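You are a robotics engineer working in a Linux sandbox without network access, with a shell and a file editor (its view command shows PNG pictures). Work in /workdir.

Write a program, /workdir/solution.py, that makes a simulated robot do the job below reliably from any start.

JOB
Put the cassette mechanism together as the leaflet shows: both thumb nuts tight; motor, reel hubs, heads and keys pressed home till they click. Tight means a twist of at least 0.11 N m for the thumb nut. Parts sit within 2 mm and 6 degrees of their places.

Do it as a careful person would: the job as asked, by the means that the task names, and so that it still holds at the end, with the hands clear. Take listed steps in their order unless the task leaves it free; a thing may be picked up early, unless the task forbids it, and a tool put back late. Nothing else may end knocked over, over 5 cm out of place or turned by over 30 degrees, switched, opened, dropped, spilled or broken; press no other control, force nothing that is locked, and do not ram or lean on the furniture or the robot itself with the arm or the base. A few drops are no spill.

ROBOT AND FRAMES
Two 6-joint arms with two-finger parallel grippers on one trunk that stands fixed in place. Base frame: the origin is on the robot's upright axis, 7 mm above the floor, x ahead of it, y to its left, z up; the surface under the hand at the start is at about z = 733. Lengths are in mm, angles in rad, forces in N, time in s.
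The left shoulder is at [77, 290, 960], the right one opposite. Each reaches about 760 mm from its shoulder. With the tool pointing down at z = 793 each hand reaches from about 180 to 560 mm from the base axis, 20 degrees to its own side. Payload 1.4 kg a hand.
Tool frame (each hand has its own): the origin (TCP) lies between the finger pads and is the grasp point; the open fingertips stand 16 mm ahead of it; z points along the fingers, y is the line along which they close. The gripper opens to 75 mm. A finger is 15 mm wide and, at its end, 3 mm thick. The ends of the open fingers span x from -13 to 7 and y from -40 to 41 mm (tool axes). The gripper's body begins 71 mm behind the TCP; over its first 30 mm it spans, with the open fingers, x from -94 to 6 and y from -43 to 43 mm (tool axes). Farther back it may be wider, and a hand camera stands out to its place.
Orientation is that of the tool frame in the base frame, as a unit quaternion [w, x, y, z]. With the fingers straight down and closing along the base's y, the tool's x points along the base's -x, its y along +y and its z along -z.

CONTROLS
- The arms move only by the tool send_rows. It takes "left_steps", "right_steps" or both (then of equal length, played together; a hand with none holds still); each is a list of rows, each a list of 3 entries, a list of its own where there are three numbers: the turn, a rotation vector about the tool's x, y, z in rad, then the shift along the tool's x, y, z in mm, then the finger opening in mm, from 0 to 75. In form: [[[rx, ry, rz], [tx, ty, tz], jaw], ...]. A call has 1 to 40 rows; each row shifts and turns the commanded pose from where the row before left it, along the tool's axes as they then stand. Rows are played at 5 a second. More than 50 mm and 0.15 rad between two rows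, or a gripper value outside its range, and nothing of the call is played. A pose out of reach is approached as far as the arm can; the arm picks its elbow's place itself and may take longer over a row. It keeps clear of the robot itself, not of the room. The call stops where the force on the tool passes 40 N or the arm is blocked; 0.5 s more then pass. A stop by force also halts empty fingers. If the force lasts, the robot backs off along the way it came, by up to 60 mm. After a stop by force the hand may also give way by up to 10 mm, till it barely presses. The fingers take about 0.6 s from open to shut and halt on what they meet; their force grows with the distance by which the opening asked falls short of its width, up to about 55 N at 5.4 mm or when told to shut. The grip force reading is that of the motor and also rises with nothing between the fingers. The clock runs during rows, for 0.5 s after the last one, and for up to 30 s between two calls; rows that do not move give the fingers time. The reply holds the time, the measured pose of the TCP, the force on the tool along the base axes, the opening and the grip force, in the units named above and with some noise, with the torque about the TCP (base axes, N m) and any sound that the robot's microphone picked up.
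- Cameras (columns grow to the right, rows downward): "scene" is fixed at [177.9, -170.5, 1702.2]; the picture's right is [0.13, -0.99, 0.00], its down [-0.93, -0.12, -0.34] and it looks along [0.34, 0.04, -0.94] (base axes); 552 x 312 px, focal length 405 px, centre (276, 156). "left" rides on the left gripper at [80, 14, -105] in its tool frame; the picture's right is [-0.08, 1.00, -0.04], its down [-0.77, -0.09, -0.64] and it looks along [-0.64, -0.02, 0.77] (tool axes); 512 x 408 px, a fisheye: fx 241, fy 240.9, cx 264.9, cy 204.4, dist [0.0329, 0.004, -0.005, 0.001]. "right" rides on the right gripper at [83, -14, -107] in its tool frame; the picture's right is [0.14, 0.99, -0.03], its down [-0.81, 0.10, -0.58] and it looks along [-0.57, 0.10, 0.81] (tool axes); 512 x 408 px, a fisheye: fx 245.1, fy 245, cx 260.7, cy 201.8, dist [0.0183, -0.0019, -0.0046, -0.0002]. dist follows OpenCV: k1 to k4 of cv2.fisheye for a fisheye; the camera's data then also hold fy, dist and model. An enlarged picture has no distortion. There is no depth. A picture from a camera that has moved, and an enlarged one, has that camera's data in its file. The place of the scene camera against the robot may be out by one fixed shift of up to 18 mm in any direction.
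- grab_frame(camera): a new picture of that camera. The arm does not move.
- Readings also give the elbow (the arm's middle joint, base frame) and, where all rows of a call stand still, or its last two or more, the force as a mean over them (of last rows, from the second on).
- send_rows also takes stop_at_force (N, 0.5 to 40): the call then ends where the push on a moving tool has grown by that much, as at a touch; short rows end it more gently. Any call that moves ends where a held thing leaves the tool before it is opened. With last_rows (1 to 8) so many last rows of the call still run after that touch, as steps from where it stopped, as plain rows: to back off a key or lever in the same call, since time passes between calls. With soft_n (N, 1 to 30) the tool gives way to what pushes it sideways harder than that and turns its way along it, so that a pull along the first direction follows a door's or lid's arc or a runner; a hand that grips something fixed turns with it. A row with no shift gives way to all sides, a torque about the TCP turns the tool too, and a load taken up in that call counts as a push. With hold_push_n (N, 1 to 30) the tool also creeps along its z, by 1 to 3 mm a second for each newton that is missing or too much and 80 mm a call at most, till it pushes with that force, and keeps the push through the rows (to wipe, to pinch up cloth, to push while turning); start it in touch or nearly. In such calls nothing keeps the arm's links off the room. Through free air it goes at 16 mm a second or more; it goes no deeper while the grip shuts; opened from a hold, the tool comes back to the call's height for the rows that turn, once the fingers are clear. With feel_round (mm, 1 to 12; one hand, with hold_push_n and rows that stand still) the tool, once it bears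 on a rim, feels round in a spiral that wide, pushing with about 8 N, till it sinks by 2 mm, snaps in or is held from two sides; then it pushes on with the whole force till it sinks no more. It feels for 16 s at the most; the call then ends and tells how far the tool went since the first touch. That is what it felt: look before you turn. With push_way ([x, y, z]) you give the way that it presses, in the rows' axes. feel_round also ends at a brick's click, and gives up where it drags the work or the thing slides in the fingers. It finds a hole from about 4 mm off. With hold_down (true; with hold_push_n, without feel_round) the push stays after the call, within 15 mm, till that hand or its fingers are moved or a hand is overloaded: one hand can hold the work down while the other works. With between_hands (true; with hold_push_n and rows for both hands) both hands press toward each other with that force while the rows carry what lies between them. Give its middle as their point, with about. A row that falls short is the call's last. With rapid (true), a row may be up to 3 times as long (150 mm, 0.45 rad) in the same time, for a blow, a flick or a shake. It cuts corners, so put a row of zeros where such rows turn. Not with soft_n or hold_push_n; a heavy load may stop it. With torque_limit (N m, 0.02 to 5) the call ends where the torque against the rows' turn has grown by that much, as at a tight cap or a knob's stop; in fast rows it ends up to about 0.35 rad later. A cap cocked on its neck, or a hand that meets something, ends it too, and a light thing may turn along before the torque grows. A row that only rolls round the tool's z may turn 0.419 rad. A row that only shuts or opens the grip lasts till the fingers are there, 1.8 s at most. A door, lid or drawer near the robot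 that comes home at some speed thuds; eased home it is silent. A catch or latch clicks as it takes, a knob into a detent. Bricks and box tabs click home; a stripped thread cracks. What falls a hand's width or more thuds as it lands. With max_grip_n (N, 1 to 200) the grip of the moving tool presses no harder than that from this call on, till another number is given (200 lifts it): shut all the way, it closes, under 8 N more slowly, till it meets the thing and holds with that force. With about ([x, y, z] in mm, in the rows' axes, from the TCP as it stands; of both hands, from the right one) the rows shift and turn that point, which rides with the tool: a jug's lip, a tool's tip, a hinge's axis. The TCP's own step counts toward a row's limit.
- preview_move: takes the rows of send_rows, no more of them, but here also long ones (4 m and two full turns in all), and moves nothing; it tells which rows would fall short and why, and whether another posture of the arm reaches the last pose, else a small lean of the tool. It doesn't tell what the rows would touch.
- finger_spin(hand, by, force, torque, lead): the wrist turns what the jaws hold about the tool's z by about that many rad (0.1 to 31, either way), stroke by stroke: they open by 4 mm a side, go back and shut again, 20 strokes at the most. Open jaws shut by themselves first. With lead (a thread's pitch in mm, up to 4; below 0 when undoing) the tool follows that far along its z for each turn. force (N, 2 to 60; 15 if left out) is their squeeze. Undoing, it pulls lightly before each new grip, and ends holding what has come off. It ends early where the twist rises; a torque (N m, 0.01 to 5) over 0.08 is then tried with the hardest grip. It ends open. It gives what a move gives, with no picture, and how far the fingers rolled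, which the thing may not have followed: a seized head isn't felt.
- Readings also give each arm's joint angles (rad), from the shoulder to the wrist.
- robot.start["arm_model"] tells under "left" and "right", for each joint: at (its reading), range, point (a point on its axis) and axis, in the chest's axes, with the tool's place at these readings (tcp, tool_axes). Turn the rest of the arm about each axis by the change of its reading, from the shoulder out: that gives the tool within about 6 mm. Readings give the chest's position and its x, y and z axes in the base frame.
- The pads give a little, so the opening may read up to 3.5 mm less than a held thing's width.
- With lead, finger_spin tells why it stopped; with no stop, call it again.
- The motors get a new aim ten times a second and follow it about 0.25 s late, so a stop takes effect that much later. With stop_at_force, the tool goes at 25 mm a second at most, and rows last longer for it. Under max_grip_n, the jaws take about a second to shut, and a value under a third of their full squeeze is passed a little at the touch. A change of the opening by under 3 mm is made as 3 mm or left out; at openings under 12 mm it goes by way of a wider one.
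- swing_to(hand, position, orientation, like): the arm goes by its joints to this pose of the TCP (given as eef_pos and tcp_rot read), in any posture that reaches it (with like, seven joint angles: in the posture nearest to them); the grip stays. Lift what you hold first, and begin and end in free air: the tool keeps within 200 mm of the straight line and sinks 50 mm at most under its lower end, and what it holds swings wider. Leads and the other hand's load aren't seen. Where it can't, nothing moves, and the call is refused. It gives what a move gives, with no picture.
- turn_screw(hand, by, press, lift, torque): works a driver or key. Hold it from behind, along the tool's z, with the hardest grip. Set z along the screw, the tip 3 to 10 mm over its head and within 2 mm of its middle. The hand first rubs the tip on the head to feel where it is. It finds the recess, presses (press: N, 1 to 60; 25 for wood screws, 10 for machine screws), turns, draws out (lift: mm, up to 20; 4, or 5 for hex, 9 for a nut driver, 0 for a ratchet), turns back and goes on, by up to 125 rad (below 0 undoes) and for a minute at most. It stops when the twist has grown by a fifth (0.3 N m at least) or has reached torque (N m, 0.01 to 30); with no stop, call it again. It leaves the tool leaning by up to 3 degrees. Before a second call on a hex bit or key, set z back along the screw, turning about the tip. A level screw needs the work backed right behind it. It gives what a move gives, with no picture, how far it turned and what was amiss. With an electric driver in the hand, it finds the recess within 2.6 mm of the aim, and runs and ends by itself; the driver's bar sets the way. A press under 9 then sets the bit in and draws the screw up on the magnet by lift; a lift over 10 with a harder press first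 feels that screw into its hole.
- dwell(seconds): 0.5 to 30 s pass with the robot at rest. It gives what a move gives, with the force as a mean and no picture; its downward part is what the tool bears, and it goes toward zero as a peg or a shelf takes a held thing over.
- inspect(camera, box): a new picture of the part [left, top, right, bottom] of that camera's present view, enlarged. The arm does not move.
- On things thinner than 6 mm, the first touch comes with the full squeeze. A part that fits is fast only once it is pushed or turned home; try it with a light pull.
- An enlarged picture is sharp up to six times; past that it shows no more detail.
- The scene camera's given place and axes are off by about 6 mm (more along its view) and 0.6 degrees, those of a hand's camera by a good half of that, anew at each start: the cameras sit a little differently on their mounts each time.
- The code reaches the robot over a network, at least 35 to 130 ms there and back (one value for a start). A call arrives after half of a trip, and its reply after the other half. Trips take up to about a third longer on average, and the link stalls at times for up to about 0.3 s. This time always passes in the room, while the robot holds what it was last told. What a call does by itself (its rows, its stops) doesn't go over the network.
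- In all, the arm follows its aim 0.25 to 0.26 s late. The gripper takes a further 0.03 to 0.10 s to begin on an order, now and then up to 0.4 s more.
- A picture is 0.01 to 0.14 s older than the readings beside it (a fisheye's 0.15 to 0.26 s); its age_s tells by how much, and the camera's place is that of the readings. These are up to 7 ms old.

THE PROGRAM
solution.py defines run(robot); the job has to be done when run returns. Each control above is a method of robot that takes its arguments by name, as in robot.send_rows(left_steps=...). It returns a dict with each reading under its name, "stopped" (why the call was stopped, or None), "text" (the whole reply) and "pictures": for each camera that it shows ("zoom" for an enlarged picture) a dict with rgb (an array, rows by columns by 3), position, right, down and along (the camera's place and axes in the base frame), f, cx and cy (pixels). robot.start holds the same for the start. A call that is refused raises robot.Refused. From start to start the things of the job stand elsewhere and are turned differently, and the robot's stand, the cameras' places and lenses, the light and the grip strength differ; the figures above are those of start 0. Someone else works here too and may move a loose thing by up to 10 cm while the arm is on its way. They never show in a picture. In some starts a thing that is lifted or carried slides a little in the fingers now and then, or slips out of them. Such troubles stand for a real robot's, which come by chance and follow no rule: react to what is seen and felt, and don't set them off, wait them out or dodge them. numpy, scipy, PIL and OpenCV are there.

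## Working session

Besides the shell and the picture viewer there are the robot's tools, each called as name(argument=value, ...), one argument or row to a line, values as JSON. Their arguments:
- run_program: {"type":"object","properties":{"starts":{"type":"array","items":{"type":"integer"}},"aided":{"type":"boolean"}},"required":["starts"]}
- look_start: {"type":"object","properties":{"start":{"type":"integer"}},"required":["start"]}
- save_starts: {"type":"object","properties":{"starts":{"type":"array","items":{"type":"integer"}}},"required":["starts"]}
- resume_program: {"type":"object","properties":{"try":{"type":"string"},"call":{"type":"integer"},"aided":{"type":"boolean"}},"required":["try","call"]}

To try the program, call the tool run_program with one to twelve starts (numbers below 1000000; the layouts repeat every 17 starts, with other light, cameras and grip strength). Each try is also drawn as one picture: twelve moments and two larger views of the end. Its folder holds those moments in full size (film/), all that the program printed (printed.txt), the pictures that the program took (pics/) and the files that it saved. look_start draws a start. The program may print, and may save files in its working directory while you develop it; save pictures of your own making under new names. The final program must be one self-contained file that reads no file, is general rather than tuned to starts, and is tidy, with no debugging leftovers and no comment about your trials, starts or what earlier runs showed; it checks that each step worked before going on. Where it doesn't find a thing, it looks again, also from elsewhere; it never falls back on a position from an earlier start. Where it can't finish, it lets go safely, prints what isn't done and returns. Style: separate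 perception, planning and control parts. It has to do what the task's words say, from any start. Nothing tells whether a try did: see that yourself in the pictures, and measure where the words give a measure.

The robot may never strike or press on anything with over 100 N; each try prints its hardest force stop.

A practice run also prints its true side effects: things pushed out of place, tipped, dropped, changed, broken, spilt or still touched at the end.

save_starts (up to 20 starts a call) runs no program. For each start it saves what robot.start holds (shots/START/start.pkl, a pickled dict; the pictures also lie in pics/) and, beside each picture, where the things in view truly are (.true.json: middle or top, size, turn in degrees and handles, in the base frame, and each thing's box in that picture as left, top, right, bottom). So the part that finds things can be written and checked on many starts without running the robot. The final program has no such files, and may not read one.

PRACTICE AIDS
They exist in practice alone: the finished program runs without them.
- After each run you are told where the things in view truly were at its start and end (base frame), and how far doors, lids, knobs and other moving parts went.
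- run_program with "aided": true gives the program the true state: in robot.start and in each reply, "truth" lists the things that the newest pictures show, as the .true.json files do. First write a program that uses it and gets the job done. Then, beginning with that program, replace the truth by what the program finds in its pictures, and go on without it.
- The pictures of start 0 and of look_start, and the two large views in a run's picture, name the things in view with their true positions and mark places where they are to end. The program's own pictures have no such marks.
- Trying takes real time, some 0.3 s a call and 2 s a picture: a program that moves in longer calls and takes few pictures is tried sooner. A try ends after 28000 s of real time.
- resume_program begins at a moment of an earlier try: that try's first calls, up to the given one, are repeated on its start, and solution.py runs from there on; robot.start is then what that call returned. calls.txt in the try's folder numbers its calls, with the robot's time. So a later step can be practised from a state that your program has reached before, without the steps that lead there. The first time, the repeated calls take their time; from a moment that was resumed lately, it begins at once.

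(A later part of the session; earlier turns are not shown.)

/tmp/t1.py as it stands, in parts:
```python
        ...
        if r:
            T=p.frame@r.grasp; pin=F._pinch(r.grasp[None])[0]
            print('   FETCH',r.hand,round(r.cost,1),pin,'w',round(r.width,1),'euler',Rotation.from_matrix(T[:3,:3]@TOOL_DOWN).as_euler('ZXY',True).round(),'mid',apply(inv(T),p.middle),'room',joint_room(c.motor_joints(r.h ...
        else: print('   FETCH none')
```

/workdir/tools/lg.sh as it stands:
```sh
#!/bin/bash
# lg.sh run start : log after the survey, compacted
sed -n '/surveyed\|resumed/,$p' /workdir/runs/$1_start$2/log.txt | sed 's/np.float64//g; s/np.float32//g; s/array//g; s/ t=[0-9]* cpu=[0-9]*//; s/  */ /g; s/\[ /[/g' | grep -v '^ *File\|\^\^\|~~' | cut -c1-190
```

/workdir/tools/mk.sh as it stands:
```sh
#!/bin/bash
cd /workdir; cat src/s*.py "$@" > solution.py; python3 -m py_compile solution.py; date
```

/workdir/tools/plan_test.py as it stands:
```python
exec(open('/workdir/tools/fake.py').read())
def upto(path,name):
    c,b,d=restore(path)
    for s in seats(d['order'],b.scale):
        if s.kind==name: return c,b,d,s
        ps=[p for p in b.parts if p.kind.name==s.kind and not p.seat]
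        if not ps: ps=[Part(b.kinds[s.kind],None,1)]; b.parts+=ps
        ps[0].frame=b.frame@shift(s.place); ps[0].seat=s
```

```bash
cd /workdir && cat tools/why.py && sed -i 's/pin=F._pinch/pnc=F._pinch/; s/round(r.cost,1),pin,/round(r.cost,1),pnc,/' /tmp/t1.py && tools/mk.sh && time python3 /tmp/t1.py 2>&1 | cut -c1-250
```

```text
exec(open('/workdir/tools/plan_test.py').read())
def latest(k): return sorted(glob.glob(f'/workdir/runs/0*_start{k}/state.pkl'))[-1]
def why(k,name,pt,early=False):
    c,b,d,s=upto(latest(k),name)
    if early: c,b,d=restore(latest(k))
    b.parts=[p for p in b.parts if p.sure]
    p=min(b.parts,key=lambda p:np.linalg.norm(p.middle-pt)); R=Room(b,c,p); G=Grasps(p.kind); u=np.isfinite(G.costs)
    T=((p.frame@p.kind.twins)[:,None]@G.frames[u]).reshape(-1,4,4); W=np.tile(G.widths[u],len(p.kind.twins)); C=np.tile(G.costs[u],len(p.kind.twins))
    m=T[:,2,2]<-.4; T,W,C=T[m],W[m],C[m]
    fin=R.clearance(R.tight,T,R.FINGERS,W+TIGHT_GAP)
    for h in SIDES:
        j0=joint_room(c.motor_joints(h,T)); j1=joint_room(c.motor_joints(h,shift(0,0,45)@T)); body=R.clearance(R.wide,T,R.bodies[h])
        if (j0>0).sum()==0: continue
        M=np.c_[j0/.01,j1/.01,body,fin]; i=np.argsort(-M.min(1))[0]
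        print(k,name,'early'*early,h,'reach',(j0>.03).sum(),'+fing',((j0>.03)&(fin>.8)).sum(),'+body',((j0>.03)&(body>4)).sum(),'all',((j0>.03)&(j1>.03)&(fin>.8)&(body>4)).sum(),'best',M[i].round(1),'tilt',round(np.arccos(-T[i,2,2])/DEG),'cost',C[i].round(1))
if __name__=='__main__':
  for a in [(17,'reel hub',(659,-117,739)),(20,'pinch roller',(178,-142,737)),(30,'pinch roller',(201,-356,738)),(33,'reel hub',(678,-5,747)),(33,'pinch roller',(694,44,735)),(33,'play key',(747,-78,746)),(31,'erase head',(270,3,750)),(32,'reel hub',(606,-253,751))]:
    why(*a); why(*a,True)
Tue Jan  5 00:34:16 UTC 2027
17 reel hub  left reach 38 +fing 0 +body 0 all 0 best [-25.2 -20.1 -12.9 -13.2] tilt 65 cost 7.3
17 reel hub  right reach 1737 +fing 0 +body 78 all 0 best [39.  34.2 10.1 -1.7] tilt 38 cost 7.2
   FETCH right 0.6 [0.53] w 17.4 euler [ 21.  -3. -36.] mid [ 4.92 -1.7  12.36] room 0.46 [12.61] [1.23] True 4 955
   FETCH right 0.6 [0.55] w 17.4 euler [ 21.  -2. -35.] mid [ 4.85 -1.69 12.4 ] room 0.36 [17.11] [1.32] True 7 955
0 reel hub  left reach 55 +fing 0 +body 0 all 0 best [-18.5   4.7 -20.6  -9.2] tilt 62 cost 7.4
0 reel hub  right reach 1569 +fing 1 +body 126 all 0 best [15.7  6.1 13.7 -1.8] tilt 37 cost 5.4
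   FETCH right 0.6 [0.56] w 17.5 euler [ 21.  -0. -40.] mid [ 5.2  -1.66 11.18] room 0.59 [4.83] [1.27] True 3 955
   FETCH right 0.6 [0.55] w 17.5 euler [ 21.  -0. -40.] mid [ 5.27 -1.65 11.36] room 0.6 [4.48] [1.41] True 6 955
20 pinch roller  left reach 7101 +fing 2830 +body 32 all 11 best [58.4 47.   5.   4.4] tilt 16 cost 11.3
20 pinch roller  right reach 9164 +fing 3412 +body 32 all 13 best [65.1 67.6  6.1  4.4] tilt 16 cost 11.3
   FETCH left 0.4 [0.44] w 13.0 euler [-3. -1. 21.] mid [-7.17 -0.   10.63] room 0.39 [9.68] [1.4] True 4 983
   FETCH left 0.5 [0.45] w 13.0 euler [-3.  0. 24.] mid [-9.55  0.    9.75] room 0.32 [10.41] [1.77] True 7 983
3 pinch roller  left reach 7073 +fing 2920 +body 0 all 0 best [44.8 34.9  2.7  1.1] tilt 32 cost 6.1
3 pinch roller  right reach 9197 +fing 3366 +body 35 all 6 best [64.6 66.2  4.5  4.2] tilt 23 cost 8.0
   FETCH right 0.5 [0.46] w 13.0 euler [-4. -0. 31.] mid [-11.06  -0.     8.07] room 0.77 [10.88] [1.71] True 3 983
   FETCH right 0.5 [0.47] w 13.0 euler [-5.  0. 29.] mid [-11.07  -0.     8.22] room 0.74 [10.74] [1.52] True 7 983
30 pinch roller  left reach 212 +fing 17 +body 0 all 0 best [ -0.5   6.5 -26.5  -5.3] tilt 60 cost 3.1
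30 pinch roller  right reach 3963 +fing 545 +body 426 all 10 best [64.2 65.2  9.3  3.2] tilt 23 cost 4.0
   FETCH right 0.5 [0.53] w 13.2 euler [-10.   0.  25.] mid [-10.8   -0.01   9.88] room 0.66 [7.19] [1.22] True 4 983
   FETCH right 0.5 [0.53] w 13.2 euler [-8. -0. 28.] mid [-11.14   0.     9.39] room 0.71 [9.25] [1.23] True 7 983
33 reel hub  left reach 140 +fing 8 +body 1 all 0 best [ 4.1 -0.   4.3  4.6] tilt 53 cost 8.9
33 reel hub  right reach 126 +fing 9 +body 3 all 2 best [33.  32.3  5.4  4.7] tilt 52 cost 8.9
   FETCH right 0.6 [0.59] w 10.0 euler [ 14.   0. -49.] mid [ 4.5  -0.   13.14] room 0.16 [6.85] [1.58] True 3 955
   FETCH right 0.6 [0.56] w 10.0 euler [ 52.   0. -52.] mid [ 3.45  0.   13.85] room 0.11 [4.22] [1.2] True 6 955
33 pinch roller  left reach 239 +fing 3 +body 8 all 0 best [ 0.4 -0.3  0.7  0.8] tilt 53 cost 7.7
33 pinch roller  right reach 40 +fing 0 +body 0 all 0 best [-25.2 -24.3 -23.7  -1.7] tilt 53 cost 7.7
   FETCH left 1.3 [1.28] w 13.7 euler [-27.   0. -46.] mid [ 9.65  0.02 10.29] room 0.08 [4.77] [1.75] True 3 983
   FETCH left 1.4 [1.34] w 13.7 euler [-28.   1. -46.] mid [ 8.77  0.   14.05] room 0.14 [7.48] [1.29] True 6 983
16 pinch roller  left reach 232 +fing 0 +body 1 all 0 best [22.1 20.  -0.  -7.3] tilt 45 cost 5.3
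16 pinch roller  right reach 51 +fing 0 +body 0 all 0 best [-25.2 -24.6 -24.4   0.4] tilt 53 cost 7.7
   FETCH left 3.1 [2.78] w 14.4 euler [  6. -17. -41.] mid [ 7.62  0.95 15.57] room 0.09 [5.63] [1.58] True 3 983
   FETCH left 4.9 [4.54] w 13.3 euler [  7. -18. -41.] mid [ 4.22  0.82 18.78] room 0.24 [4.66] [1.32] True 7 983
33 play key  right reach 18 +fing 5 +body 0 all 0 best [ 15.3  19.9 -18.1   3.3] tilt 60 cost 1.4
   FETCH right 2.9 [2.64] w 20.4 euler [ 32. -16. -54.] mid [ 1.22 -0.03 23.77] room 0.07 [4.04] [2.] True 3 969
   FETCH right 3.1 [2.76] w 20.4 euler [ 32. -17. -53.] mid [ 0.35 -0.   23.76] room 0.06 [4.17] [1.24] True 6 969
16 play key  right reach 20 +fing 5 +body 0 all 0 best [ 19.7  23.7 -13.2   3.3] tilt 60 cost 1.4
   FETCH right 1.7 [1.61] w 20.0 euler [ 26.  -7. -55.] mid [ 1.01  0.39 24.06] room 0.06 [4.3] [4.58] True 3 969
   FETCH right 1.9 [1.72] w 20.1 euler [ 26.  -8. -55.] mid [ 1.13  0.37 23.95] room 0.06 [4.42] [4.39] True 6 969
32 reel hub  right reach 3523 +fing 52 +body 1162 all 49 best [41.6 31.5 53.2  4.5] tilt 14 cost 6.9
   FETCH right 0.4 [0.42] w 16.3 euler [ 40.  -0. -24.] mid [-1.97 -0.16 14.56] room 0.72 [60.68] [1.37] True 3 955
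   FETCH right 0.4 [0.42] w 16.3 euler [ 40.  -0. -20.] mid [-2.51 -0.16 13.94] room 0.58 [68.54] [1.2] True 6 955
real	1m21.666s
user	1m21.273s
sys	0m0.304s
```

```bash
cd /workdir && cat src/s15*.py src/s50*.py | head -220
```

```text
# =====================================================================================
# KINEMATICS. Joints: azimuth, three pitches, wrist swing, roll; the same for both arms.
# =====================================================================================

SIDES = {"left": 1, "right": -1}
ARM_BASE = {hand: np.array([60.0, 300.0 * side, 960.0]) for hand, side in SIDES.items()}
JOINT_AXES = (2, 1, 1, 1, 0, 2)
LINKS = np.array([[20, 0, 0], [0, 0, 264], [-60, 0, 245], [0, 0, 73.8], [0, 0, 0], [44, 0, 166.5]])
JOINT_LOW = np.array([-1.9, -1.2, 0.42, -1.5, -1.45, -2.02])
JOINT_HIGH = np.array([1.9, 2.0, 2.95, 1.5, 1.45, 2.02])
TOOL_DOWN = np.diag([-1.0, 1.0, -1.0])


def link_frames(hand, joints):
    """The frames at the far ends of the six links (the last is the tool's), for any array of postures."""
    joints = np.asarray(joints, float)
    frame, frames = shift(ARM_BASE[hand]), []
    for k, axis in enumerate(JOINT_AXES):
        a, b = (axis + 1) % 3, (axis + 2) % 3
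        step = np.tile(np.eye(4), joints.shape[:-1] + (1, 1))
        step[..., a, a] = step[..., b, b] = np.cos(joints[..., k])
        step[..., b, a] = np.sin(joints[..., k])
        step[..., a, b] = -step[..., b, a]
        step[..., :3, 3] = step[..., :3, :3] @ LINKS[k]
        frame = frame @ step
        frames.append(frame)
    return frames


def forward(hand, joints):
    return link_frames(hand, joints)[-1]


def backward(hand, tools):
    """Joints for any array of tool frames; out of reach, the elbow comes out below its range."""
    rotation = tools[..., :3, :3]
    wrist = tools[..., :3, 3] - rotation @ LINKS[5] - ARM_BASE[hand]
    azimuth = np.arctan2(wrist[..., 1], wrist[..., 0])
    cos, sin = np.cos(azimuth)[..., None], np.sin(azimuth)[..., None]
    outward = cos * rotation[..., 0, :] + sin * rotation[..., 1, :]
    sideways = cos * rotation[..., 1, :] - sin * rotation[..., 0, :]
    pitch = np.arctan2(outward[..., 2], rotation[..., 2, 2]) % (2 * np.pi)
    out = np.hypot(wrist[..., 0], wrist[..., 1]) - LINKS[0, 0] - LINKS[3, 2] * np.sin(pitch)
    up = wrist[..., 2] - LINKS[3, 2] * np.cos(pitch)
    upper, lower = np.linalg.norm(LINKS[1:3], axis=1)
    stretch = (out ** 2 + up ** 2 - upper ** 2 - lower ** 2) / (2 * upper * lower)
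    bend = np.arccos(np.clip(stretch, -1, 1))
    shoulder = np.arctan2(out, up) - np.arctan2(lower * np.sin(bend), upper + lower * np.cos(bend))
    elbow = bend - np.arctan2(LINKS[2, 0], LINKS[2, 2]) - np.maximum(stretch - 1, 0)
    return np.stack([azimuth, shoulder, elbow, pitch - shoulder - elbow,
                     -np.arcsin(np.clip(sideways[..., 2], -1, 1)),
                     np.arctan2(sideways[..., 0], sideways[..., 1])], -1)


def jacobian(hand, joints, point):
    """The turn and shift (base axes) of a point that rides on the tool, for each joint's turn."""
    frames = link_frames(hand, joints)
    pivots = np.array([ARM_BASE[hand]] + [frame[:3, 3] for frame in frames[:5]])
    axes = np.array([frame[:3, axis] for frame, axis in zip(frames, JOINT_AXES)])
    return np.c_[axes, np.cross(axes, point - pivots)].T


def joint_room(joints):
    """How far (rad) the tightest joint is from the end of its range; below 0 beyond it."""
    return np.minimum(joints - JOINT_LOW, JOINT_HIGH - joints).min(-1)


# =====================================================================================
# PERCEPTION: taking pictures; finding the fingers, the board and the chassis
# =====================================================================================


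def camera_frame(picture):
    left, _, right = np.linalg.svd(np.c_[picture["right"], picture["down"], picture["along"]])
    return pose(left @ right, picture["position"])


def fisheye_pixels(lens, points):
    """Where points in the camera's frame lie in its plain picture."""
    x, y, z = np.moveaxis(points, -1, 0)
    aside = np.hypot(x, y) + 1e-9
    angle = np.arctan2(aside, z)
    spread = angle * np.polyval(np.r_[lens["dist"][::-1], 1], np.minimum(angle, 1.5) ** 2) / aside
    return np.stack([lens["cx"] + lens["f"] * spread * x, lens["cy"] + lens["fy"] * spread * y], -1)


class Camera:
    """A hand's camera."""

    def __init__(self, robot, arm):
        self.robot, self.arm = robot, arm
        self.lens = robot.start["pictures"][arm.hand]

    @property
    def frame(self):
        return self.arm.tool @ self.arm.calibration.mount(self.arm.hand)

    def whole(self):
        return self.robot.grab_frame(camera=self.arm.hand)["pictures"][self.arm.hand]

    def view(self, point, radius):
        """An enlarged view of what lies within radius of a point."""
        frame = self.frame
        local = apply(inv(frame), point)
        size = np.array(self.lens["rgb"].shape[1::-1])
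        half = np.clip(self.lens["f"] * np.arctan(radius / np.linalg.norm(local)), size[0] / 12, 150)
        middle = np.clip(fisheye_pixels(self.lens, local), half + (40, 0), size - half - (40, 0))
        box = [int(edge) for edge in np.r_[middle - half, middle + half]]
        view = View(self.robot.inspect(camera=self.arm.hand, box=box)["pictures"]["zoom"], frame)
        view.screens = [(finger_model(self.arm.width), self.arm.tool, 0.8), (palm_model(self.arm.width), self.arm.tool, 0)]
        return view


def find_fingers(view, tool, opening):
    """Fit the fingers as their own camera sees them."""
    view.screens = []
    model = finger_model(opening)
    edges = EdgeMap(view, apply(tool, model.middle), 0.9, level=False)
    guesses = edges.best(model, [shift(view.frame[:3, 2] * depth) @ tool for depth in np.arange(-12, 13, 3)], 16, 3)
    return max((fit([view], model, guess, stiffness(0.006, 6), anchor=tool) for _, guess in guesses),
               key=lambda result: result.support)


def find_board(pictures):
    """The chassis' frame, roughly, from where the green board lies in fisheye pictures."""
    cell, level = 5.0, 745.0
    steps = np.arange(-750, 750, cell)
    points = np.stack(np.broadcast_arrays(450 + steps, steps[:, None], level), -1)
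    total, count = np.zeros((2,) + points.shape[:2], np.float32)
    for picture in pictures:
        local = apply(inv(camera_frame(picture)), points)
        colours = cv2.remap(picture["rgb"].astype(np.float32), fisheye_pixels(picture, local).astype(np.float32), None,
                            cv2.INTER_LINEAR)
        seen = (colours.sum(2) > 90) & (local[..., 2] > 50)
        green = np.log((colours[..., 1] + 10) / (colours[..., 0] + 10))
        total += np.clip(green - np.median(green[seen]), 0, 0.25) * seen
        count += seen
    green, found = total / np.maximum(count, 1), []
    for degrees in range(-75, 76, 2):
        warp = cv2.getRotationMatrix2D((len(steps) / 2,) * 2, degrees, 1)
        turned = cv2.warpAffine(green, warp, green.shape)
        board, around, chassis = (cv2.boxFilter(turned, -1, (int(a / cell) | 1, int(b / cell) | 1), normalize=False)
                                  for a, b in ((290, 695), (370, 775), (135, 185)))
        _, score, _, where = cv2.minMaxLoc(2 * board - around - 2 * chassis)
        middle = points[0, 0] + np.r_[cv2.invertAffineTransform(warp) @ (*where, 1) * cell, -BOARD_TOP]
        found.append((score, pose(rot((degrees - 90) * DEG * EZ), middle) @ shift(-CHASSIS_MIDDLE)))
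    return max(found, key=lambda pair: pair[0])[1]


def find_chassis(view, model, guess):
    """Fit the chassis near a guess; failing that, search widely around it."""
    reaches = (15, 10, 7, 5, 3, 2, 2)
    result = fit([view], model, guess, stiffness(0.03, 10), reaches)
    if result.support > 0.6:
        return result
    edges = EdgeMap(view, apply(guess, model.middle), 3)
    guesses = [guess @ turn(degrees * DEG * EZ, model.middle) @ shift(0, 0, rise)
               for degrees in range(-15, 16, 3) for rise in range(-30, 31, 15)]
    return max([result] + [fit([view], model, frame, stiffness(0.06, 15), reaches)
                           for _, frame in edges.best(model, guesses, 30, 4)], key=lambda result: result.support)


def leaflet_frame(bench, behind, aside=0.0, yaw=0.0):
    """The leaflet's frame if it stands so far behind the chassis."""
    return bench.frame @ shift(20 + aside, behind, TABLE_TOP * bench.scale) @ turn(yaw * EZ) @ turn(LEAFLET_LEAN * EX)


def find_leaflet(views, bench):
    """Fit the leaflet's place and size; it stands on the table behind the board."""
    model = Model(leaflet_solids(), 3)
    prior = stiffness((0.002, 0.002, 0.1), (20, 20, 0.5), leaflet_frame(bench, 165))
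    fits = []
    for view, aside in itertools.product(views, (-90, 0, 90)):
        edges = EdgeMap(view, apply(leaflet_frame(bench, 165, aside), model.middle), 4.5)
        guesses = [leaflet_frame(bench, behind, aside, yaw * DEG) for behind in (140, 190) for yaw in range(-24, 25, 4)]
        for size in (0.88, 0.92, 0.96, 1.0, 1.04):
            frame = edges.best(model.scaled(size), guesses, 13, 1)[0][1]
            result = fit(views, model.scaled(size), frame, prior, (10, 8, 6, 4, 3, 3), resize=True)
            fits.append(result._replace(scale=size * result.scale))
    return max(fits, key=lambda result: result.count)


def read_key_order(view, leaflet):
    """The keys from left to right by their colours in the leaflet's last drawing; None if it isn't clear."""
    model = Model(top_view_solids()).scaled(leaflet.scale)
    _, guess = EdgeMap(view, apply(leaflet.frame, model.middle), 1.2).place(model, leaflet.frame, 16)
    drawing = fit([view], model, guess, stiffness(0.03, 15), (10, 7, 5, 3, 2))
    rim = np.array([(x, y) for x in (-3.5, -2, 2, 3.5) for y in (-3, 3)])
    pixels = view.project(apply(drawing.frame, leaflet.scale * np.insert(np.array(DRAWN_KEYS)[:, None] + rim, 2, 0, 2)))
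    if drawing.support < 0.4 or not view.shows(pixels).all():
        return None
    colours = np.log(np.median(cv2.remap(view.rgb, pixels.astype(np.float32), None, cv2.INTER_LINEAR), 1) + 10.0)
    redness = colours[:, 0] - colours[:, 1]
    green, *plain, red = np.argsort(redness)
    grey, white = sorted(plain, key=lambda k: colours[k].sum())
    if min(redness[red] - redness[grey], redness[grey] - redness[green], (colours[white] - colours[grey]).mean()) < 0.1:
        return None
    return [{red: "record key", green: "play key", grey: "wind key", white: "stop key"}[k] for k in range(4)]
```

```bash
cd /workdir && cat exp/e14.py && ls runs | tail -30 && for r in runs/02[4-7]*; do echo $r; grep -v "spot\|tile" $r/log.txt | tail -12 | cut -c1-220; done
```

```text
FROM='022'; LIMIT=9999
def run(robot):
    S,order=begin(robot); arm=S.arms['left']; cam=S.cameras['left']; b=S.bench
    e=pickle.load(open(glob.glob(f'/workdir/runs/022_start{START}/dump/{245 if START==10 else 235:04d}*refind*')[0],'rb')); k=b.kinds[e['kind']]; P=e['got']; T0=arm.tool
    def look():
        v=cam.view(apply(P,k.model.middle),22); return refind_lying(v,k,P).frame,v
    for i in range(2): arm.descend(shift(0,0,12)@T0,8); arm.trim(shift(0,0,12)@T0,.9)
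    if START==10:
        ax=unit(np.cross(T0[:3,2],-EZ))
        for d in (0,-4,5,10,20,30,40,55,70):
            T=turn(d*DEG*ax,apply(T0,(0,0,16)))@T0; T=shift(0,0,k.foot(P)+7-placed(T[None],Room.FINGERS,arm.width)[2].min())@T
            try:
                arm.descend(T,8); arm.trim(T,.5); f0,m0=arm.force,arm.torque; arm.sink(12); Q,v=look()
                say('TILT',round(np.arccos(-arm.tool[2,2])/DEG),'tip over foot',round(placed(arm.tool[None],Room.FINGERS,arm.width)[2].min()-k.foot(Q),1),'foot-board',round(k.foot(Q)-b.board_top,1))
                rest=arm.joints; arm.go([rest+arm.pushing(apply(arm.tool,(0,0,16)),-f*EZ) for f in (4,8,12,12,12)]); R=arm.tool[:3,:3]
                say('   pressed tip',round(placed(arm.tool[None],Room.FINGERS,arm.width)[2].min()-k.foot(Q),1),'tilt',round(np.arccos(-arm.tool[2,2])/DEG,1),arm.force@R,arm.torque@R); arm.relax(); arm.rise(12)
            except Setback as s: say(s)
        return
    axis=P[:3,3]; T0=shift(0,0,axis[2]+19.5-T0[2,3])@T0
    def phase():
        Q,v=look(); r=fit_part([v],k,Q,stiffness((.04,.04,.2),3)); return round(heading(r.frame[:3,0])/DEG%18,1),round(r.frame[2,3],1)
    def back():
        for i in range(4):
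            arm.descend(T0,6); arm.trim(T0,.5)
            if np.linalg.norm(arm.tool[:3,3]-T0[:3,3])<1.3: break
        say('PHASE',phase())
    at=lambda a: arm.joints_for(turn(-a*DEG*EZ,axis)@T0)
    rep=lambda: f'{(arm.torque+np.cross(arm.tool[:3,3]-axis,arm.force)/1000)[2]:.2f}/{-rotvec(arm.tool@inv(T0))[2]/DEG:.1f}/{np.linalg.norm(apply(arm.tool@inv(T0),axis)-axis):.0f}'
    for grip,n in ((16,16),(28,8),(40,8),(200,8)):
        back(); arm.set_fingers(0,max_grip_n=grip); out=[]
        for a in np.arange(1,n+1)*5:
            try: arm.follow([at(a)]*3)
            except Setback as s: out.append('STOP')
            out.append(rep())
        say('GRIP',grip,SPY.r['left_finger_force'],' '.join(out)); arm.relax(); arm.set_fingers(29)
    for lim in (.12,.25,None):
        back(); arm.set_fingers(0,max_grip_n=200)
        try: arm.follow([at(a) for a in np.arange(1,9)*7.5],**({'torque_limit':lim} if lim else {}))
        except Setback as s: pass
        say('LIMIT',lim,rep()); arm.relax(); arm.set_fingers(29)
    back()
019_start12
019_start4
019_start8
020_start8
021_start8
022_start1
022_start10
022_start11
022_start13
022_start14
022_start2
022_start5
022_start7
023_start5
024_start10
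025_start5
026_start10
027_start14
027_start31
028_start17
028_start19
028_start20
028_start23
028_start26
028_start27
028_start28
028_start30
028_start31
028_start32
028_start33
runs/024_start10
resumed /workdir/runs/022_start10/st/0152_seat11.pkl
runs/025_start5
#203 t=609 cpu=3    fingers 29 -> 29.2 [-0.1 -0.2  0.1]
#204 t=611 cpu=3    desc [-1.3 -0.5 -1.8] Fz 0.0
#205 t=614 cpu=3    desc [-0.4  0.  -0.4] Fz 0.8
#206 t=614 cpu=4    lying 0.77 [1.8 0.5 1. ] [-0.  0.  0.]
#206 t=614 cpu=4 PHASE (np.float64(13.8), np.float64(765.2))
#207 t=615 cpu=4    fingers 0 -> 17.5 [1.2 0.1 0.3]
   #208 REPLY stopped in row 8 (left hand): the held thing left the tool; the commanded pose is now the measured one ['stopped in row 8 (left hand): the held thing left the tool; the commanded pose is now the measured on
#208 t=617 cpu=4 LIMIT None 0.09/52.0/13
#210 t=620 cpu=4    fingers 29 -> 29.0 [-1.6  0.8 -1.3]
#211 t=623 cpu=4    desc [ 0.7 -0.5 -0.8] Fz 1.7
#212 t=623 cpu=4    lying 0.75 [ 1.5  0.2 -0.1] [-0.  0.  0.]
#212 t=623 cpu=4 PHASE (np.float64(14.3), np.float64(766.3))
runs/026_start10
#193 t=556 cpu=2 TILT 0 tip over foot 0.5 foot-board 1.7
#194 t=558 cpu=2    pressed tip -1.7 tilt 0.4 [  0.31   2.77 -13.31] [-0.1  -0.1   0.03]
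#197 t=563 cpu=2    desc [ 0.9 -0.1  0.4] Fz 0.5
#198 t=565 cpu=2    sink [-0.2 -0.5 -7.7] F [1.1 0.3 2.9]
#199 t=565 cpu=2    lying 0.84 [ 0.9 -2.4  0.6] [-0. -0.  2.]
#199 t=565 cpu=2 TILT 15 tip over foot 0.4 foot-board 1.5
#200 t=567 cpu=2    pressed tip -1.4 tilt 15.0 [ -2.67  -1.48 -10.56] [-0.04 -0.   -0.  ]
#203 t=572 cpu=2    desc [-0.7 -0.1 -1. ] Fz 0.5
#204 t=574 cpu=2    sink [ 0.1 -0.7 -6.2] F [-0.6  0.8  4.5]
#205 t=574 cpu=2    lying 0.8 [ 0.9 -2.3  0.8] [0. 0. 2.]
#205 t=574 cpu=2 TILT 30 tip over foot 0.8 foot-board 1.1
#206 t=575 cpu=2    pressed tip -1.3 tilt 29.8 [ -6.52   0.4  -11.02] [ 0.17 -0.04 -0.14]
runs/027_start14
#47 t=88 cpu=12 [445.32 -47.64 751.06] 0.981358791247807
#49 t=92 cpu=13 leaflet 0.52 109 0.972 [ 60.     0.75   1.27  22.29 156.6  -16.67]
#52 t=99 cpu=13 leaflet 0.48 262 0.971 [ 60.02   0.68   1.25  18.96 157.68 -16.52]
#54 t=102 cpu=14 leaflet 0.47 308 0.974 [ 60.06   1.33   2.17  17.18 161.83 -17.43]
#56 t=109 cpu=15 leaflet 0.51 264 0.971 [ 60.     1.02   2.06  22.69 157.72 -16.34]
#59 t=118 cpu=16 leaflet 0.48 229 0.978 [ 60.     1.18   2.06  21.86 155.54 -16.58]
#59 t=118 cpu=16 the leaflet wasn't found
runs/027_start31
#49 t=107 cpu=13 [444.9  -47.4  752.19] 0.9787908896864252
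#51 t=112 cpu=13 leaflet 0.58 146 0.979 [ 59.97  -0.85  -1.49 109.87 171.48 -16.65]
#54 t=120 cpu=14 leaflet 0.44 285 0.971 [ 60.08   1.03   1.69  16.13 161.34 -15.95]
#56 t=125 cpu=16 leaflet 0.42 298 0.959 [ 59.98   1.43   2.35  18.   160.01 -17.22]
#59 t=133 cpu=17 leaflet 0.39 252 0.972 [ 60.     1.25   2.14  19.82 165.04 -16.95]
#61 t=139 cpu=18 leaflet 0.54 304 0.975 [ 60.01   1.1    1.77  23.16 155.75 -16.67]
#61 t=139 cpu=18 the leaflet wasn't found
```

```bash
cd /workdir && sed -n 1,110p src/s40*.py
```

```text
# =====================================================================================
# PERCEPTION: fitting models to pictures
# =====================================================================================

Fit = namedtuple("Fit", "frame support count error information scale")


class View:
    """An undistorted picture, with the camera's frame (x right, y down, z along)."""

    def __init__(self, picture, frame):
        self.rgb = picture["rgb"]
        self.focal = picture["f"]
        self.centre = np.array([picture["cx"], picture["cy"]]) - 0.5
        self.size = np.array(self.rgb.shape[1::-1])
        self.frame = frame
        self.screens = []  # (model, frame, margin) of what may stand before the thing looked at
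        self._slopes = {}

    @property
    def eye(self):
        return self.frame[:3, 3]

    def project(self, points):
        local = (np.asarray(points, float) - self.eye) @ self.frame[:3, :3]
        return local[..., :2] / np.maximum(local[..., 2:], 1e-3) * self.focal + self.centre

    def rays(self, pixels):
        flat = (np.asarray(pixels, float) - self.centre) / self.focal
        return np.concatenate([flat, np.ones_like(flat[..., :1])], -1) @ self.frame[:3, :3].T

    def on_level(self, pixels, height):
        rays = self.rays(pixels)
        return self.eye + rays * (height - self.eye[2]) / np.minimum(rays[..., 2:], -1e-3)

    def farther(self, frame, distance):
        return shift(distance * unit(frame[:3, 3] - self.eye)) @ frame

    def shows(self, pixels, border=3):
        return ((pixels > border) & (pixels < self.size - 1 - border)).all(-1)

    def shows_well(self, points):
        """Which points are seen from near and from above, well inside the picture and clear of the fingers."""
        rays, pixels = points - self.eye, self.project(points)
        column, row = np.clip(pixels, 0, self.size - 1).astype(int).T
        return ((np.linalg.norm(rays, axis=1) < 400) & (unit(rays)[:, 2] < -0.5) & self.shows(pixels, 28)
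                & (grown(self.covered(self.screens), 14)[row, column] == 0))

    def pixels_per_mm(self, point):
        return self.focal / max((point - self.eye) @ self.frame[:3, 2], 1.0)

    def among(self, things, point, radius):
        """The same view, screened by those solids of the things that may hide something near a point."""
        twin = copy.copy(self)
        twin.screens = list(self.screens)
        spot, reach = self.project(point), radius * self.pixels_per_mm(point)
        for model, frame in things:
            near = [solid._replace(style="hidden") for solid, hull in zip(model.solids, self.hulls(model, frame))
                    if solid.style != "print" and cv2.pointPolygonTest(hull, tuple(spot), True) > -1.3 * reach]
            if near:
                twin.screens.append((Model(near).scaled(model.scale), frame, 0.0))
        return twin

    def hulls(self, model, frame):
        """The outlines of a model's solids in the picture."""
        pixels = np.clip(self.project(apply(frame, model.corners)), -1e5, 1e5).round().astype(np.int32)
        return [cv2.convexHull(own) for own in np.split(pixels, np.cumsum([2 * len(s.low) for s in model.solids])[:-1])]

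    def covered(self, things):
        """A mask of the pixels that the things cover."""
        mask = np.zeros(self.rgb.shape[:2], np.uint8)
        for model, frame, *_ in things:
            for hull in self.hulls(model, frame):
                cv2.fillConvexPoly(mask, hull, 1)
        return mask

    def dotted(self, pixels):
        """A mask with a dot at each of these pixels."""
        mask = np.zeros(self.rgb.shape[:2], np.uint8)
        mask[tuple(pixels.round().astype(int).T[::-1])] = 1
        return mask

    def screened(self, points):
        hidden = np.zeros(len(points), bool)
        sight = unit(points - self.eye)
        for model, frame, margin in self.screens:
            middle = apply(frame, model.middle) - self.eye
            near = ~hidden & (middle @ middle - (sight @ middle) ** 2 < (model.radius + margin) ** 2)
            if near.any():
                back = inv(frame)
                hidden[near] = model.hides(apply(back, self.eye), apply(back, points[near]), margin)
        return hidden

    def slopes(self, blur):
        """Colour gradients along x and y, with dark tones stretched, and their noise level."""
        if blur not in self._slopes:
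            tones = cv2.GaussianBlur(18 * np.sqrt(self.rgb.astype(np.float32) + 12), (0, 0), blur)
            across = cv2.Sobel(tones, cv2.CV_32F, 1, 0, scale=blur / 8)
            down = cv2.Sobel(tones, cv2.CV_32F, 0, 1, scale=blur / 8)
            noise = np.median(np.linalg.norm(across[::5, ::5], axis=2))
            self._slopes[blur] = across, down, max(noise, 0.25)
        return self._slopes[blur]

    def edge_profiles(self, pixels, normals, steps, blur):
        """Strength, in noise levels, of edges that run square to the normals, at steps along them."""
        across, down, noise = self.slopes(blur)
        at = (pixels[:, None] + normals[:, None] * steps[:, None]).astype(np.float32)
        gx, gy = (cv2.remap(g, at[..., 0], at[..., 1], cv2.INTER_LINEAR) for g in (across, down))
        nx, ny = normals.astype(np.float32).T[:, :, None, None]
        square = ((gx * nx + gy * ny) ** 2).sum(2)
```

```bash
cd /workdir && grep "GRIP\|LIMIT\|PHASE\|REPLY" runs/025_start5/log.txt | cut -c1-330; tools/lg.sh 022 5 | sed -n '/===== 7/,/===== 8/p' | cut -c1-150 | head -150
```

```text
#131 t=515 cpu=2 PHASE (np.float64(15.0), np.float64(766.4))
#148 t=536 cpu=2 GRIP 16 13.1 0.07/4.3/2 -0.00/9.3/2 0.01/14.7/1 0.03/19.6/1 0.10/24.1/1 0.13/28.8/1 0.17/33.9/2 0.10/39.0/2 0.08/44.0/1 0.07/49.1/2 0.05/54.5/1 0.04/59.7/2 0.01/65.0/1 0.06/69.4/2 0.11/74.1/2 0.09/79.1/2
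#152 t=542 cpu=2 PHASE (np.float64(14.5), np.float64(766.2))
#161 t=554 cpu=2 GRIP 28 28.4 0.11/3.8/1 0.04/9.3/1 0.09/14.1/1 0.01/19.9/1 0.11/24.1/1 0.16/28.3/1 0.20/33.4/2 0.23/38.1/2
#165 t=559 cpu=2 PHASE (np.float64(4.0), np.float64(766.5))
#174 t=571 cpu=2 GRIP 40 34.6 0.22/2.9/1 0.21/7.8/1 0.23/13.5/2 0.10/18.8/2 0.07/24.1/3 -0.03/29.9/3 0.09/34.0/3 0.18/38.5/3
#178 t=576 cpu=3 PHASE (np.float64(2.5), np.float64(766.2))
#187 t=587 cpu=3 GRIP 200 58.8 0.21/2.9/1 0.29/7.4/1 0.28/12.0/1 0.36/16.9/1 0.41/21.6/2 0.39/26.3/2 0.37/31.4/2 0.32/37.3/2
#193 t=596 cpu=3 PHASE (np.float64(12.6), np.float64(766.5))
   #195 REPLY stopped in row 2 (left hand): the torque grew by the amount asked; the commanded pose is now the measured one ['stopped in row 2 (left hand): the torque grew by the amount asked; the commanded pose is now the measured one']
#195 t=599 cpu=3 LIMIT 0.12 -0.13/2.7/2
#199 t=603 cpu=3 PHASE (np.float64(14.8), np.float64(766.4))
   #201 REPLY stopped in row 5 (left hand): the torque grew by the amount asked; the commanded pose is now the measured one ['stopped in row 5 (left hand): the torque grew by the amount asked; the commanded pose is now the measured one']
#201 t=606 cpu=3 LIMIT 0.25 -0.06/16.9/3
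#206 t=614 cpu=4 PHASE (np.float64(13.8), np.float64(765.2))
   #208 REPLY stopped in row 8 (left hand): the held thing left the tool; the commanded pose is now the measured one ['stopped in row 8 (left hand): the held thing left the tool; the commanded pose is now the measured one']
#208 t=617 cpu=4 LIMIT None 0.09/52.0/13
#212 t=623 cpu=4 PHASE (np.float64(14.3), np.float64(766.3))
#125 ===== 7 thumb nut
#125 PLAN thumb nut [268.64 353.07 744.16] ('left', (19.0), (29.0), 'cost', (1.8), 'tilt', 1, None)
#128 lying 0.79 [-2.2 -0.5 0.1] [-0. -0. -0.]
#129 desc [0.2 -0.5 0.3] Fz 0.7
#130 lying 0.75 [0.3 -0.1 -0.3] [-0. 0. -0.]
#131 fingers 0 -> 17.5 [0. 0.1 -0.2]
#137 seat 0.81 ch [0.4 -0.1 -0.7] OFF [-0.21 0.49 17.57] [-0.4 -0.6 -0.1]
#138 desc [-1.6 1. 0.2] Fz -0.6
#139 desc [0. -0.1 0.4] Fz 0.4
#140 sink [0.3 0. -5.3] F [-0.8 1.2 -0.8]
#142 seat 0.79 ch [0.3 -0.2 0.3] OFF [0.15 0.15 3.96] [-0.4 0.1 0.1]
#145 fingers 24.0 -> 24.5 [0.8 0.3 -0.4]
#147 lying 0.76 [-1.4 -0.1 1.2] [-0. -0. -0.]
#148 seat 0.8 ch [-0.2 0.3 -0.5] OFF [-0.37 -0. 3.3 ] [-0.3 -0.2 0.1]
#148 CHECK proud 3.83 fast False truth [[440.0, 113.0, 780.0], [488.0, -86.0, 752.0]]
#151 lying 0.83 [-0.9 -0.7 -3. ] [-0. 0. 0.]
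#152 desc [-0.5 -1.4 -0.9] Fz 0.5
#153 desc [-0.5 -0.4 1.4] Fz 1.3
#154 lying 0.8 [-0. 0.1 0. ] [0. -0. -0.]
#155 desc [-0.6 0.2 0.4] Fz -0.7
#156 lying 0.79 [-0.5 -0.1 0.1] [0. -0. -0.]
#157 fingers 0 -> 18.0 [0.2 0.2 -2.6]
#158 twist 0.028 F [-1. 0.5 1.3] lag 0.33 z 15.7
#160 fingers 29.0 -> 29.0 [0.1 0.1 -0. ]
#162 desc [0.3 1.1 0.5] Fz 0.8
#163 fingers 0 -> 18.0 [-0.4 0.2 -2.3]
#164 twist 0.009 F [-0.6 0.1 1. ] lag 0.63 z 16.3
#166 fingers 29.0 -> 28.8 [0.4 -0.1 0.7]
#168 desc [1.8 0.2 0.8] Fz 0.6
#169 fingers 0 -> 18.0 [-0.9 1. -2.2]
#170 twist 0.001 F [0.8 0.7 2. ] lag 1.06 z 16.2
#172 fingers 29.0 -> 28.8 [0.3 -0.2 0.2]
#174 desc [0.8 1.4 1. ] Fz 1.6
#175 fingers 0 -> 17.0 [-0.5 0.2 -2.7]
#176 twist 0.02 F [-0.4 -1.3 1.4] lag 0.66 z 15.7
#178 fingers 29.0 -> 29.0 [-0.1 -0. 1.1]
#180 desc [0.1 2.1 -0.5] Fz 1.0
#181 fingers 0 -> 18.0 [0.7 0.3 -1. ]
#182 twist 0.007 F [-1.6 -0.3 0.3] lag 0.74 z 15.6
#184 fingers 29.0 -> 29.0 [-0.3 -0.1 -0.1]
#186 fingers 0 -> 17.8 [-0.5 0.5 -0.6]
#187 twist 0.031 F [0.7 -1.5 1.7] lag 0.92 z 15.5
#189 fingers 29.0 -> 29.0 [0. -0. 0.1]
#191 fingers 0 -> 18.0 [-0.9 1.6 -1. ]
#192 twist 0.019 F [0.6 -1.8 3.3] lag 0.91 z 15.4
#194 fingers 29.0 -> 29.0 [-0.5 0.3 -0.4]
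#196 fingers 0 -> 17.8 [-0.1 0.2 -0.4]
#197 twist 0.01 F [0.4 0.2 1.9] lag 0.92 z 14.7
#199 fingers 29.0 -> 29.0 [-0.3 0.6 -0.3]
#201 fingers 0 -> 18.0 [0.6 0.5 -0.7]
#202 twist 0.02 F [1.2 -1.3 2.5] lag 0.92 z 15.7
#204 fingers 29.0 -> 29.0 [-0.6 0.1 -0.5]
#206 fingers 0 -> 18.0 [-0. -0.1 -0.2]
#207 twist 0.019 F [-1.1 0.2 1. ] lag 1.08 z 15.1
#209 fingers 29.0 -> 29.0 [0. 0.9 0.1]
#211 fingers 0 -> 18.0 [-0.8 1.2 -1.9]
#212 twist 0.049 F [1.2 -0.5 2.6] lag 0.93 z 14.7
#214 fingers 29.0 -> 29.0 [-1.6 -0.2 -0.6]
#216 fingers 0 -> 18.0 [0.4 2. -1.1]
#217 twist 0.03 F [-0.3 -0.5 1.7] lag 1.08 z 15.5
#219 fingers 29.0 -> 29.0 [-0. 0.1 -0.4]
#221 fingers 0 -> 18.0 [-0.1 0.5 -1. ]
#222 twist 0.078 F [2. -1. 1.5] lag 1.41 z 13.9
#224 fingers 29.0 -> 29.0 [-0.7 0.3 0.1]
#226 fingers 0 -> 17.2 [-0.3 -0. -0. ]
 #227 REPLY stopped in row 16 (left hand): the held thing left the tool; the commanded pose is now the measured one ['stopped in row 16 (left hand): t
thumb nut: the left arm was stopped: stopped in row 16 (left hand): the held thing left the tool; the commanded pose is now the measured one
#229 fingers 23.5 -> 23.0 [-2.9 1.6 -0.2]
#233 lying 0.78 [7.1 14.9 0.8] [-4. 2. 1.]
#234 desc [-0.9 -0.2 0.3] Fz 0.6
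#235 lying 0.74 [0.2 -0.6 -0.3] [-0. -0. 0.]
#236 fingers 0 -> 18.0 [0.6 -0.2 -1. ]
 #237 REPLY stopped in row 14 (left hand): the held thing left the tool; the commanded pose is now the measured one ['stopped in row 14 (left hand): t
thumb nut: the left arm was stopped: stopped in row 14 (left hand): the held thing left the tool; the commanded pose is now the measured one
#239 fingers 23.5 -> 23.0 [-0.6 0.2 0.2]
#243 lying 0.75 [8.5 12.8 -0.9] [-3. 3. -0.]
#244 desc [-0.6 0. -2.3] Fz 2.1
#245 desc [0.2 1.6 -0.8] Fz 0.2
#246 lying 0.77 [-0.7 0.9 -0.4] [-0. 0. 0.]
#247 desc [1.1 0.2 0.5] Fz 1.1
#248 lying 0.74 [0.5 -0.6 0.4] [-0. 0. 0.]
#249 desc [0.9 0.6 -0.6] Fz 0.6
#250 lying 0.77 [-0.7 -0.3 0.2] [0. -0. -0.]
#251 fingers 0 -> 16.8 [-0.3 -1.1 -1.1]
 #252 REPLY stopped in row 10 (left hand): the held thing left the tool; the commanded pose is now the measured one ['stopped in row 10 (left hand): t
thumb nut: the left arm was stopped: stopped in row 10 (left hand): the held thing left the tool; the commanded pose is now the measured one
#254 fingers 23.5 -> 23.0 [0.4 0.1 0.2]
#258 lying 0.78 [5.5 10.8 -4.2] [-2. 1. 0.]
#259 desc [-1. -0. -1.2] Fz 0.1
#260 desc [0.8 -0.3 0. ] Fz -0.1
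#261 lying 0.78 [-0.2 0.5 -0.1] [0. -0. -0.]
#262 fingers 0 -> 17.0 [-0. 0.3 -1.9]
 #263 REPLY stopped in row 14 (left hand): the held thing left the tool; the commanded pose is now the measured one ['stopped in row 14 (left hand): t
thumb nut: the left arm was stopped: stopped in row 14 (left hand): the held thing left the tool; the commanded pose is now the measured one
#265 fingers 23.5 -> 23.0 [-0.1 -0.1 -0. ]
#269 lying 0.76 [13.6 6.6 -4.2] [-1. 3. 0.]
#270 desc [1.3 0.8 0.6] Fz 0.9
#271 lying 0.78 [-0.2 -0.4 -0.2] [-0. 0. 0.]
#272 desc [0.8 -0.1 0.2] Fz 0.0
#273 lying 0.77 [0.1 0. 0.1] [0. -0. -0.]
#274 fingers 0 -> 18.0 [-0.6 0.2 -2.2]
#275 twist -0.026 F [1.8 -0.2 0.6] lag 0.26 z 19.4
#277 fingers 29.0 -> 29.5 [-0.5 -0.1 -0.7]
#279 desc [1.6 1.3 -0.9] Fz 1.3
#280 fingers 0 -> 18.0 [-2.2 0.8 -3.3]
#281 twist -0.044 F [-1.2 0.8 0. ] lag 0.47 z 17.4
#283 fingers 29.0 -> 29.2 [-0.6 -0.5 0.2]
#285 fingers 0 -> 18.0 [-0.1 0.4 0.1]
 #286 REPLY stopped in row 12 (left hand): the held thing left the tool; the commanded pose is now the measured one ['stopped in row 12 (left hand): t
thumb nut: the left arm was stopped: stopped in row 12 (left hand): the held thing left the tool; the commanded pose is now the measured one
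#288 fingers 23.5 -> 23.0 [-0.9 1.2 0.1]
#289 Traceback (most recent call last):
 try: A.fit(SEATS[k])
 self._fasten(part)
 carry, stroke = plan_turning(station.room(part), part.kind, part.frame)
TypeError: cannot unpack non-iterable NoneType object
```

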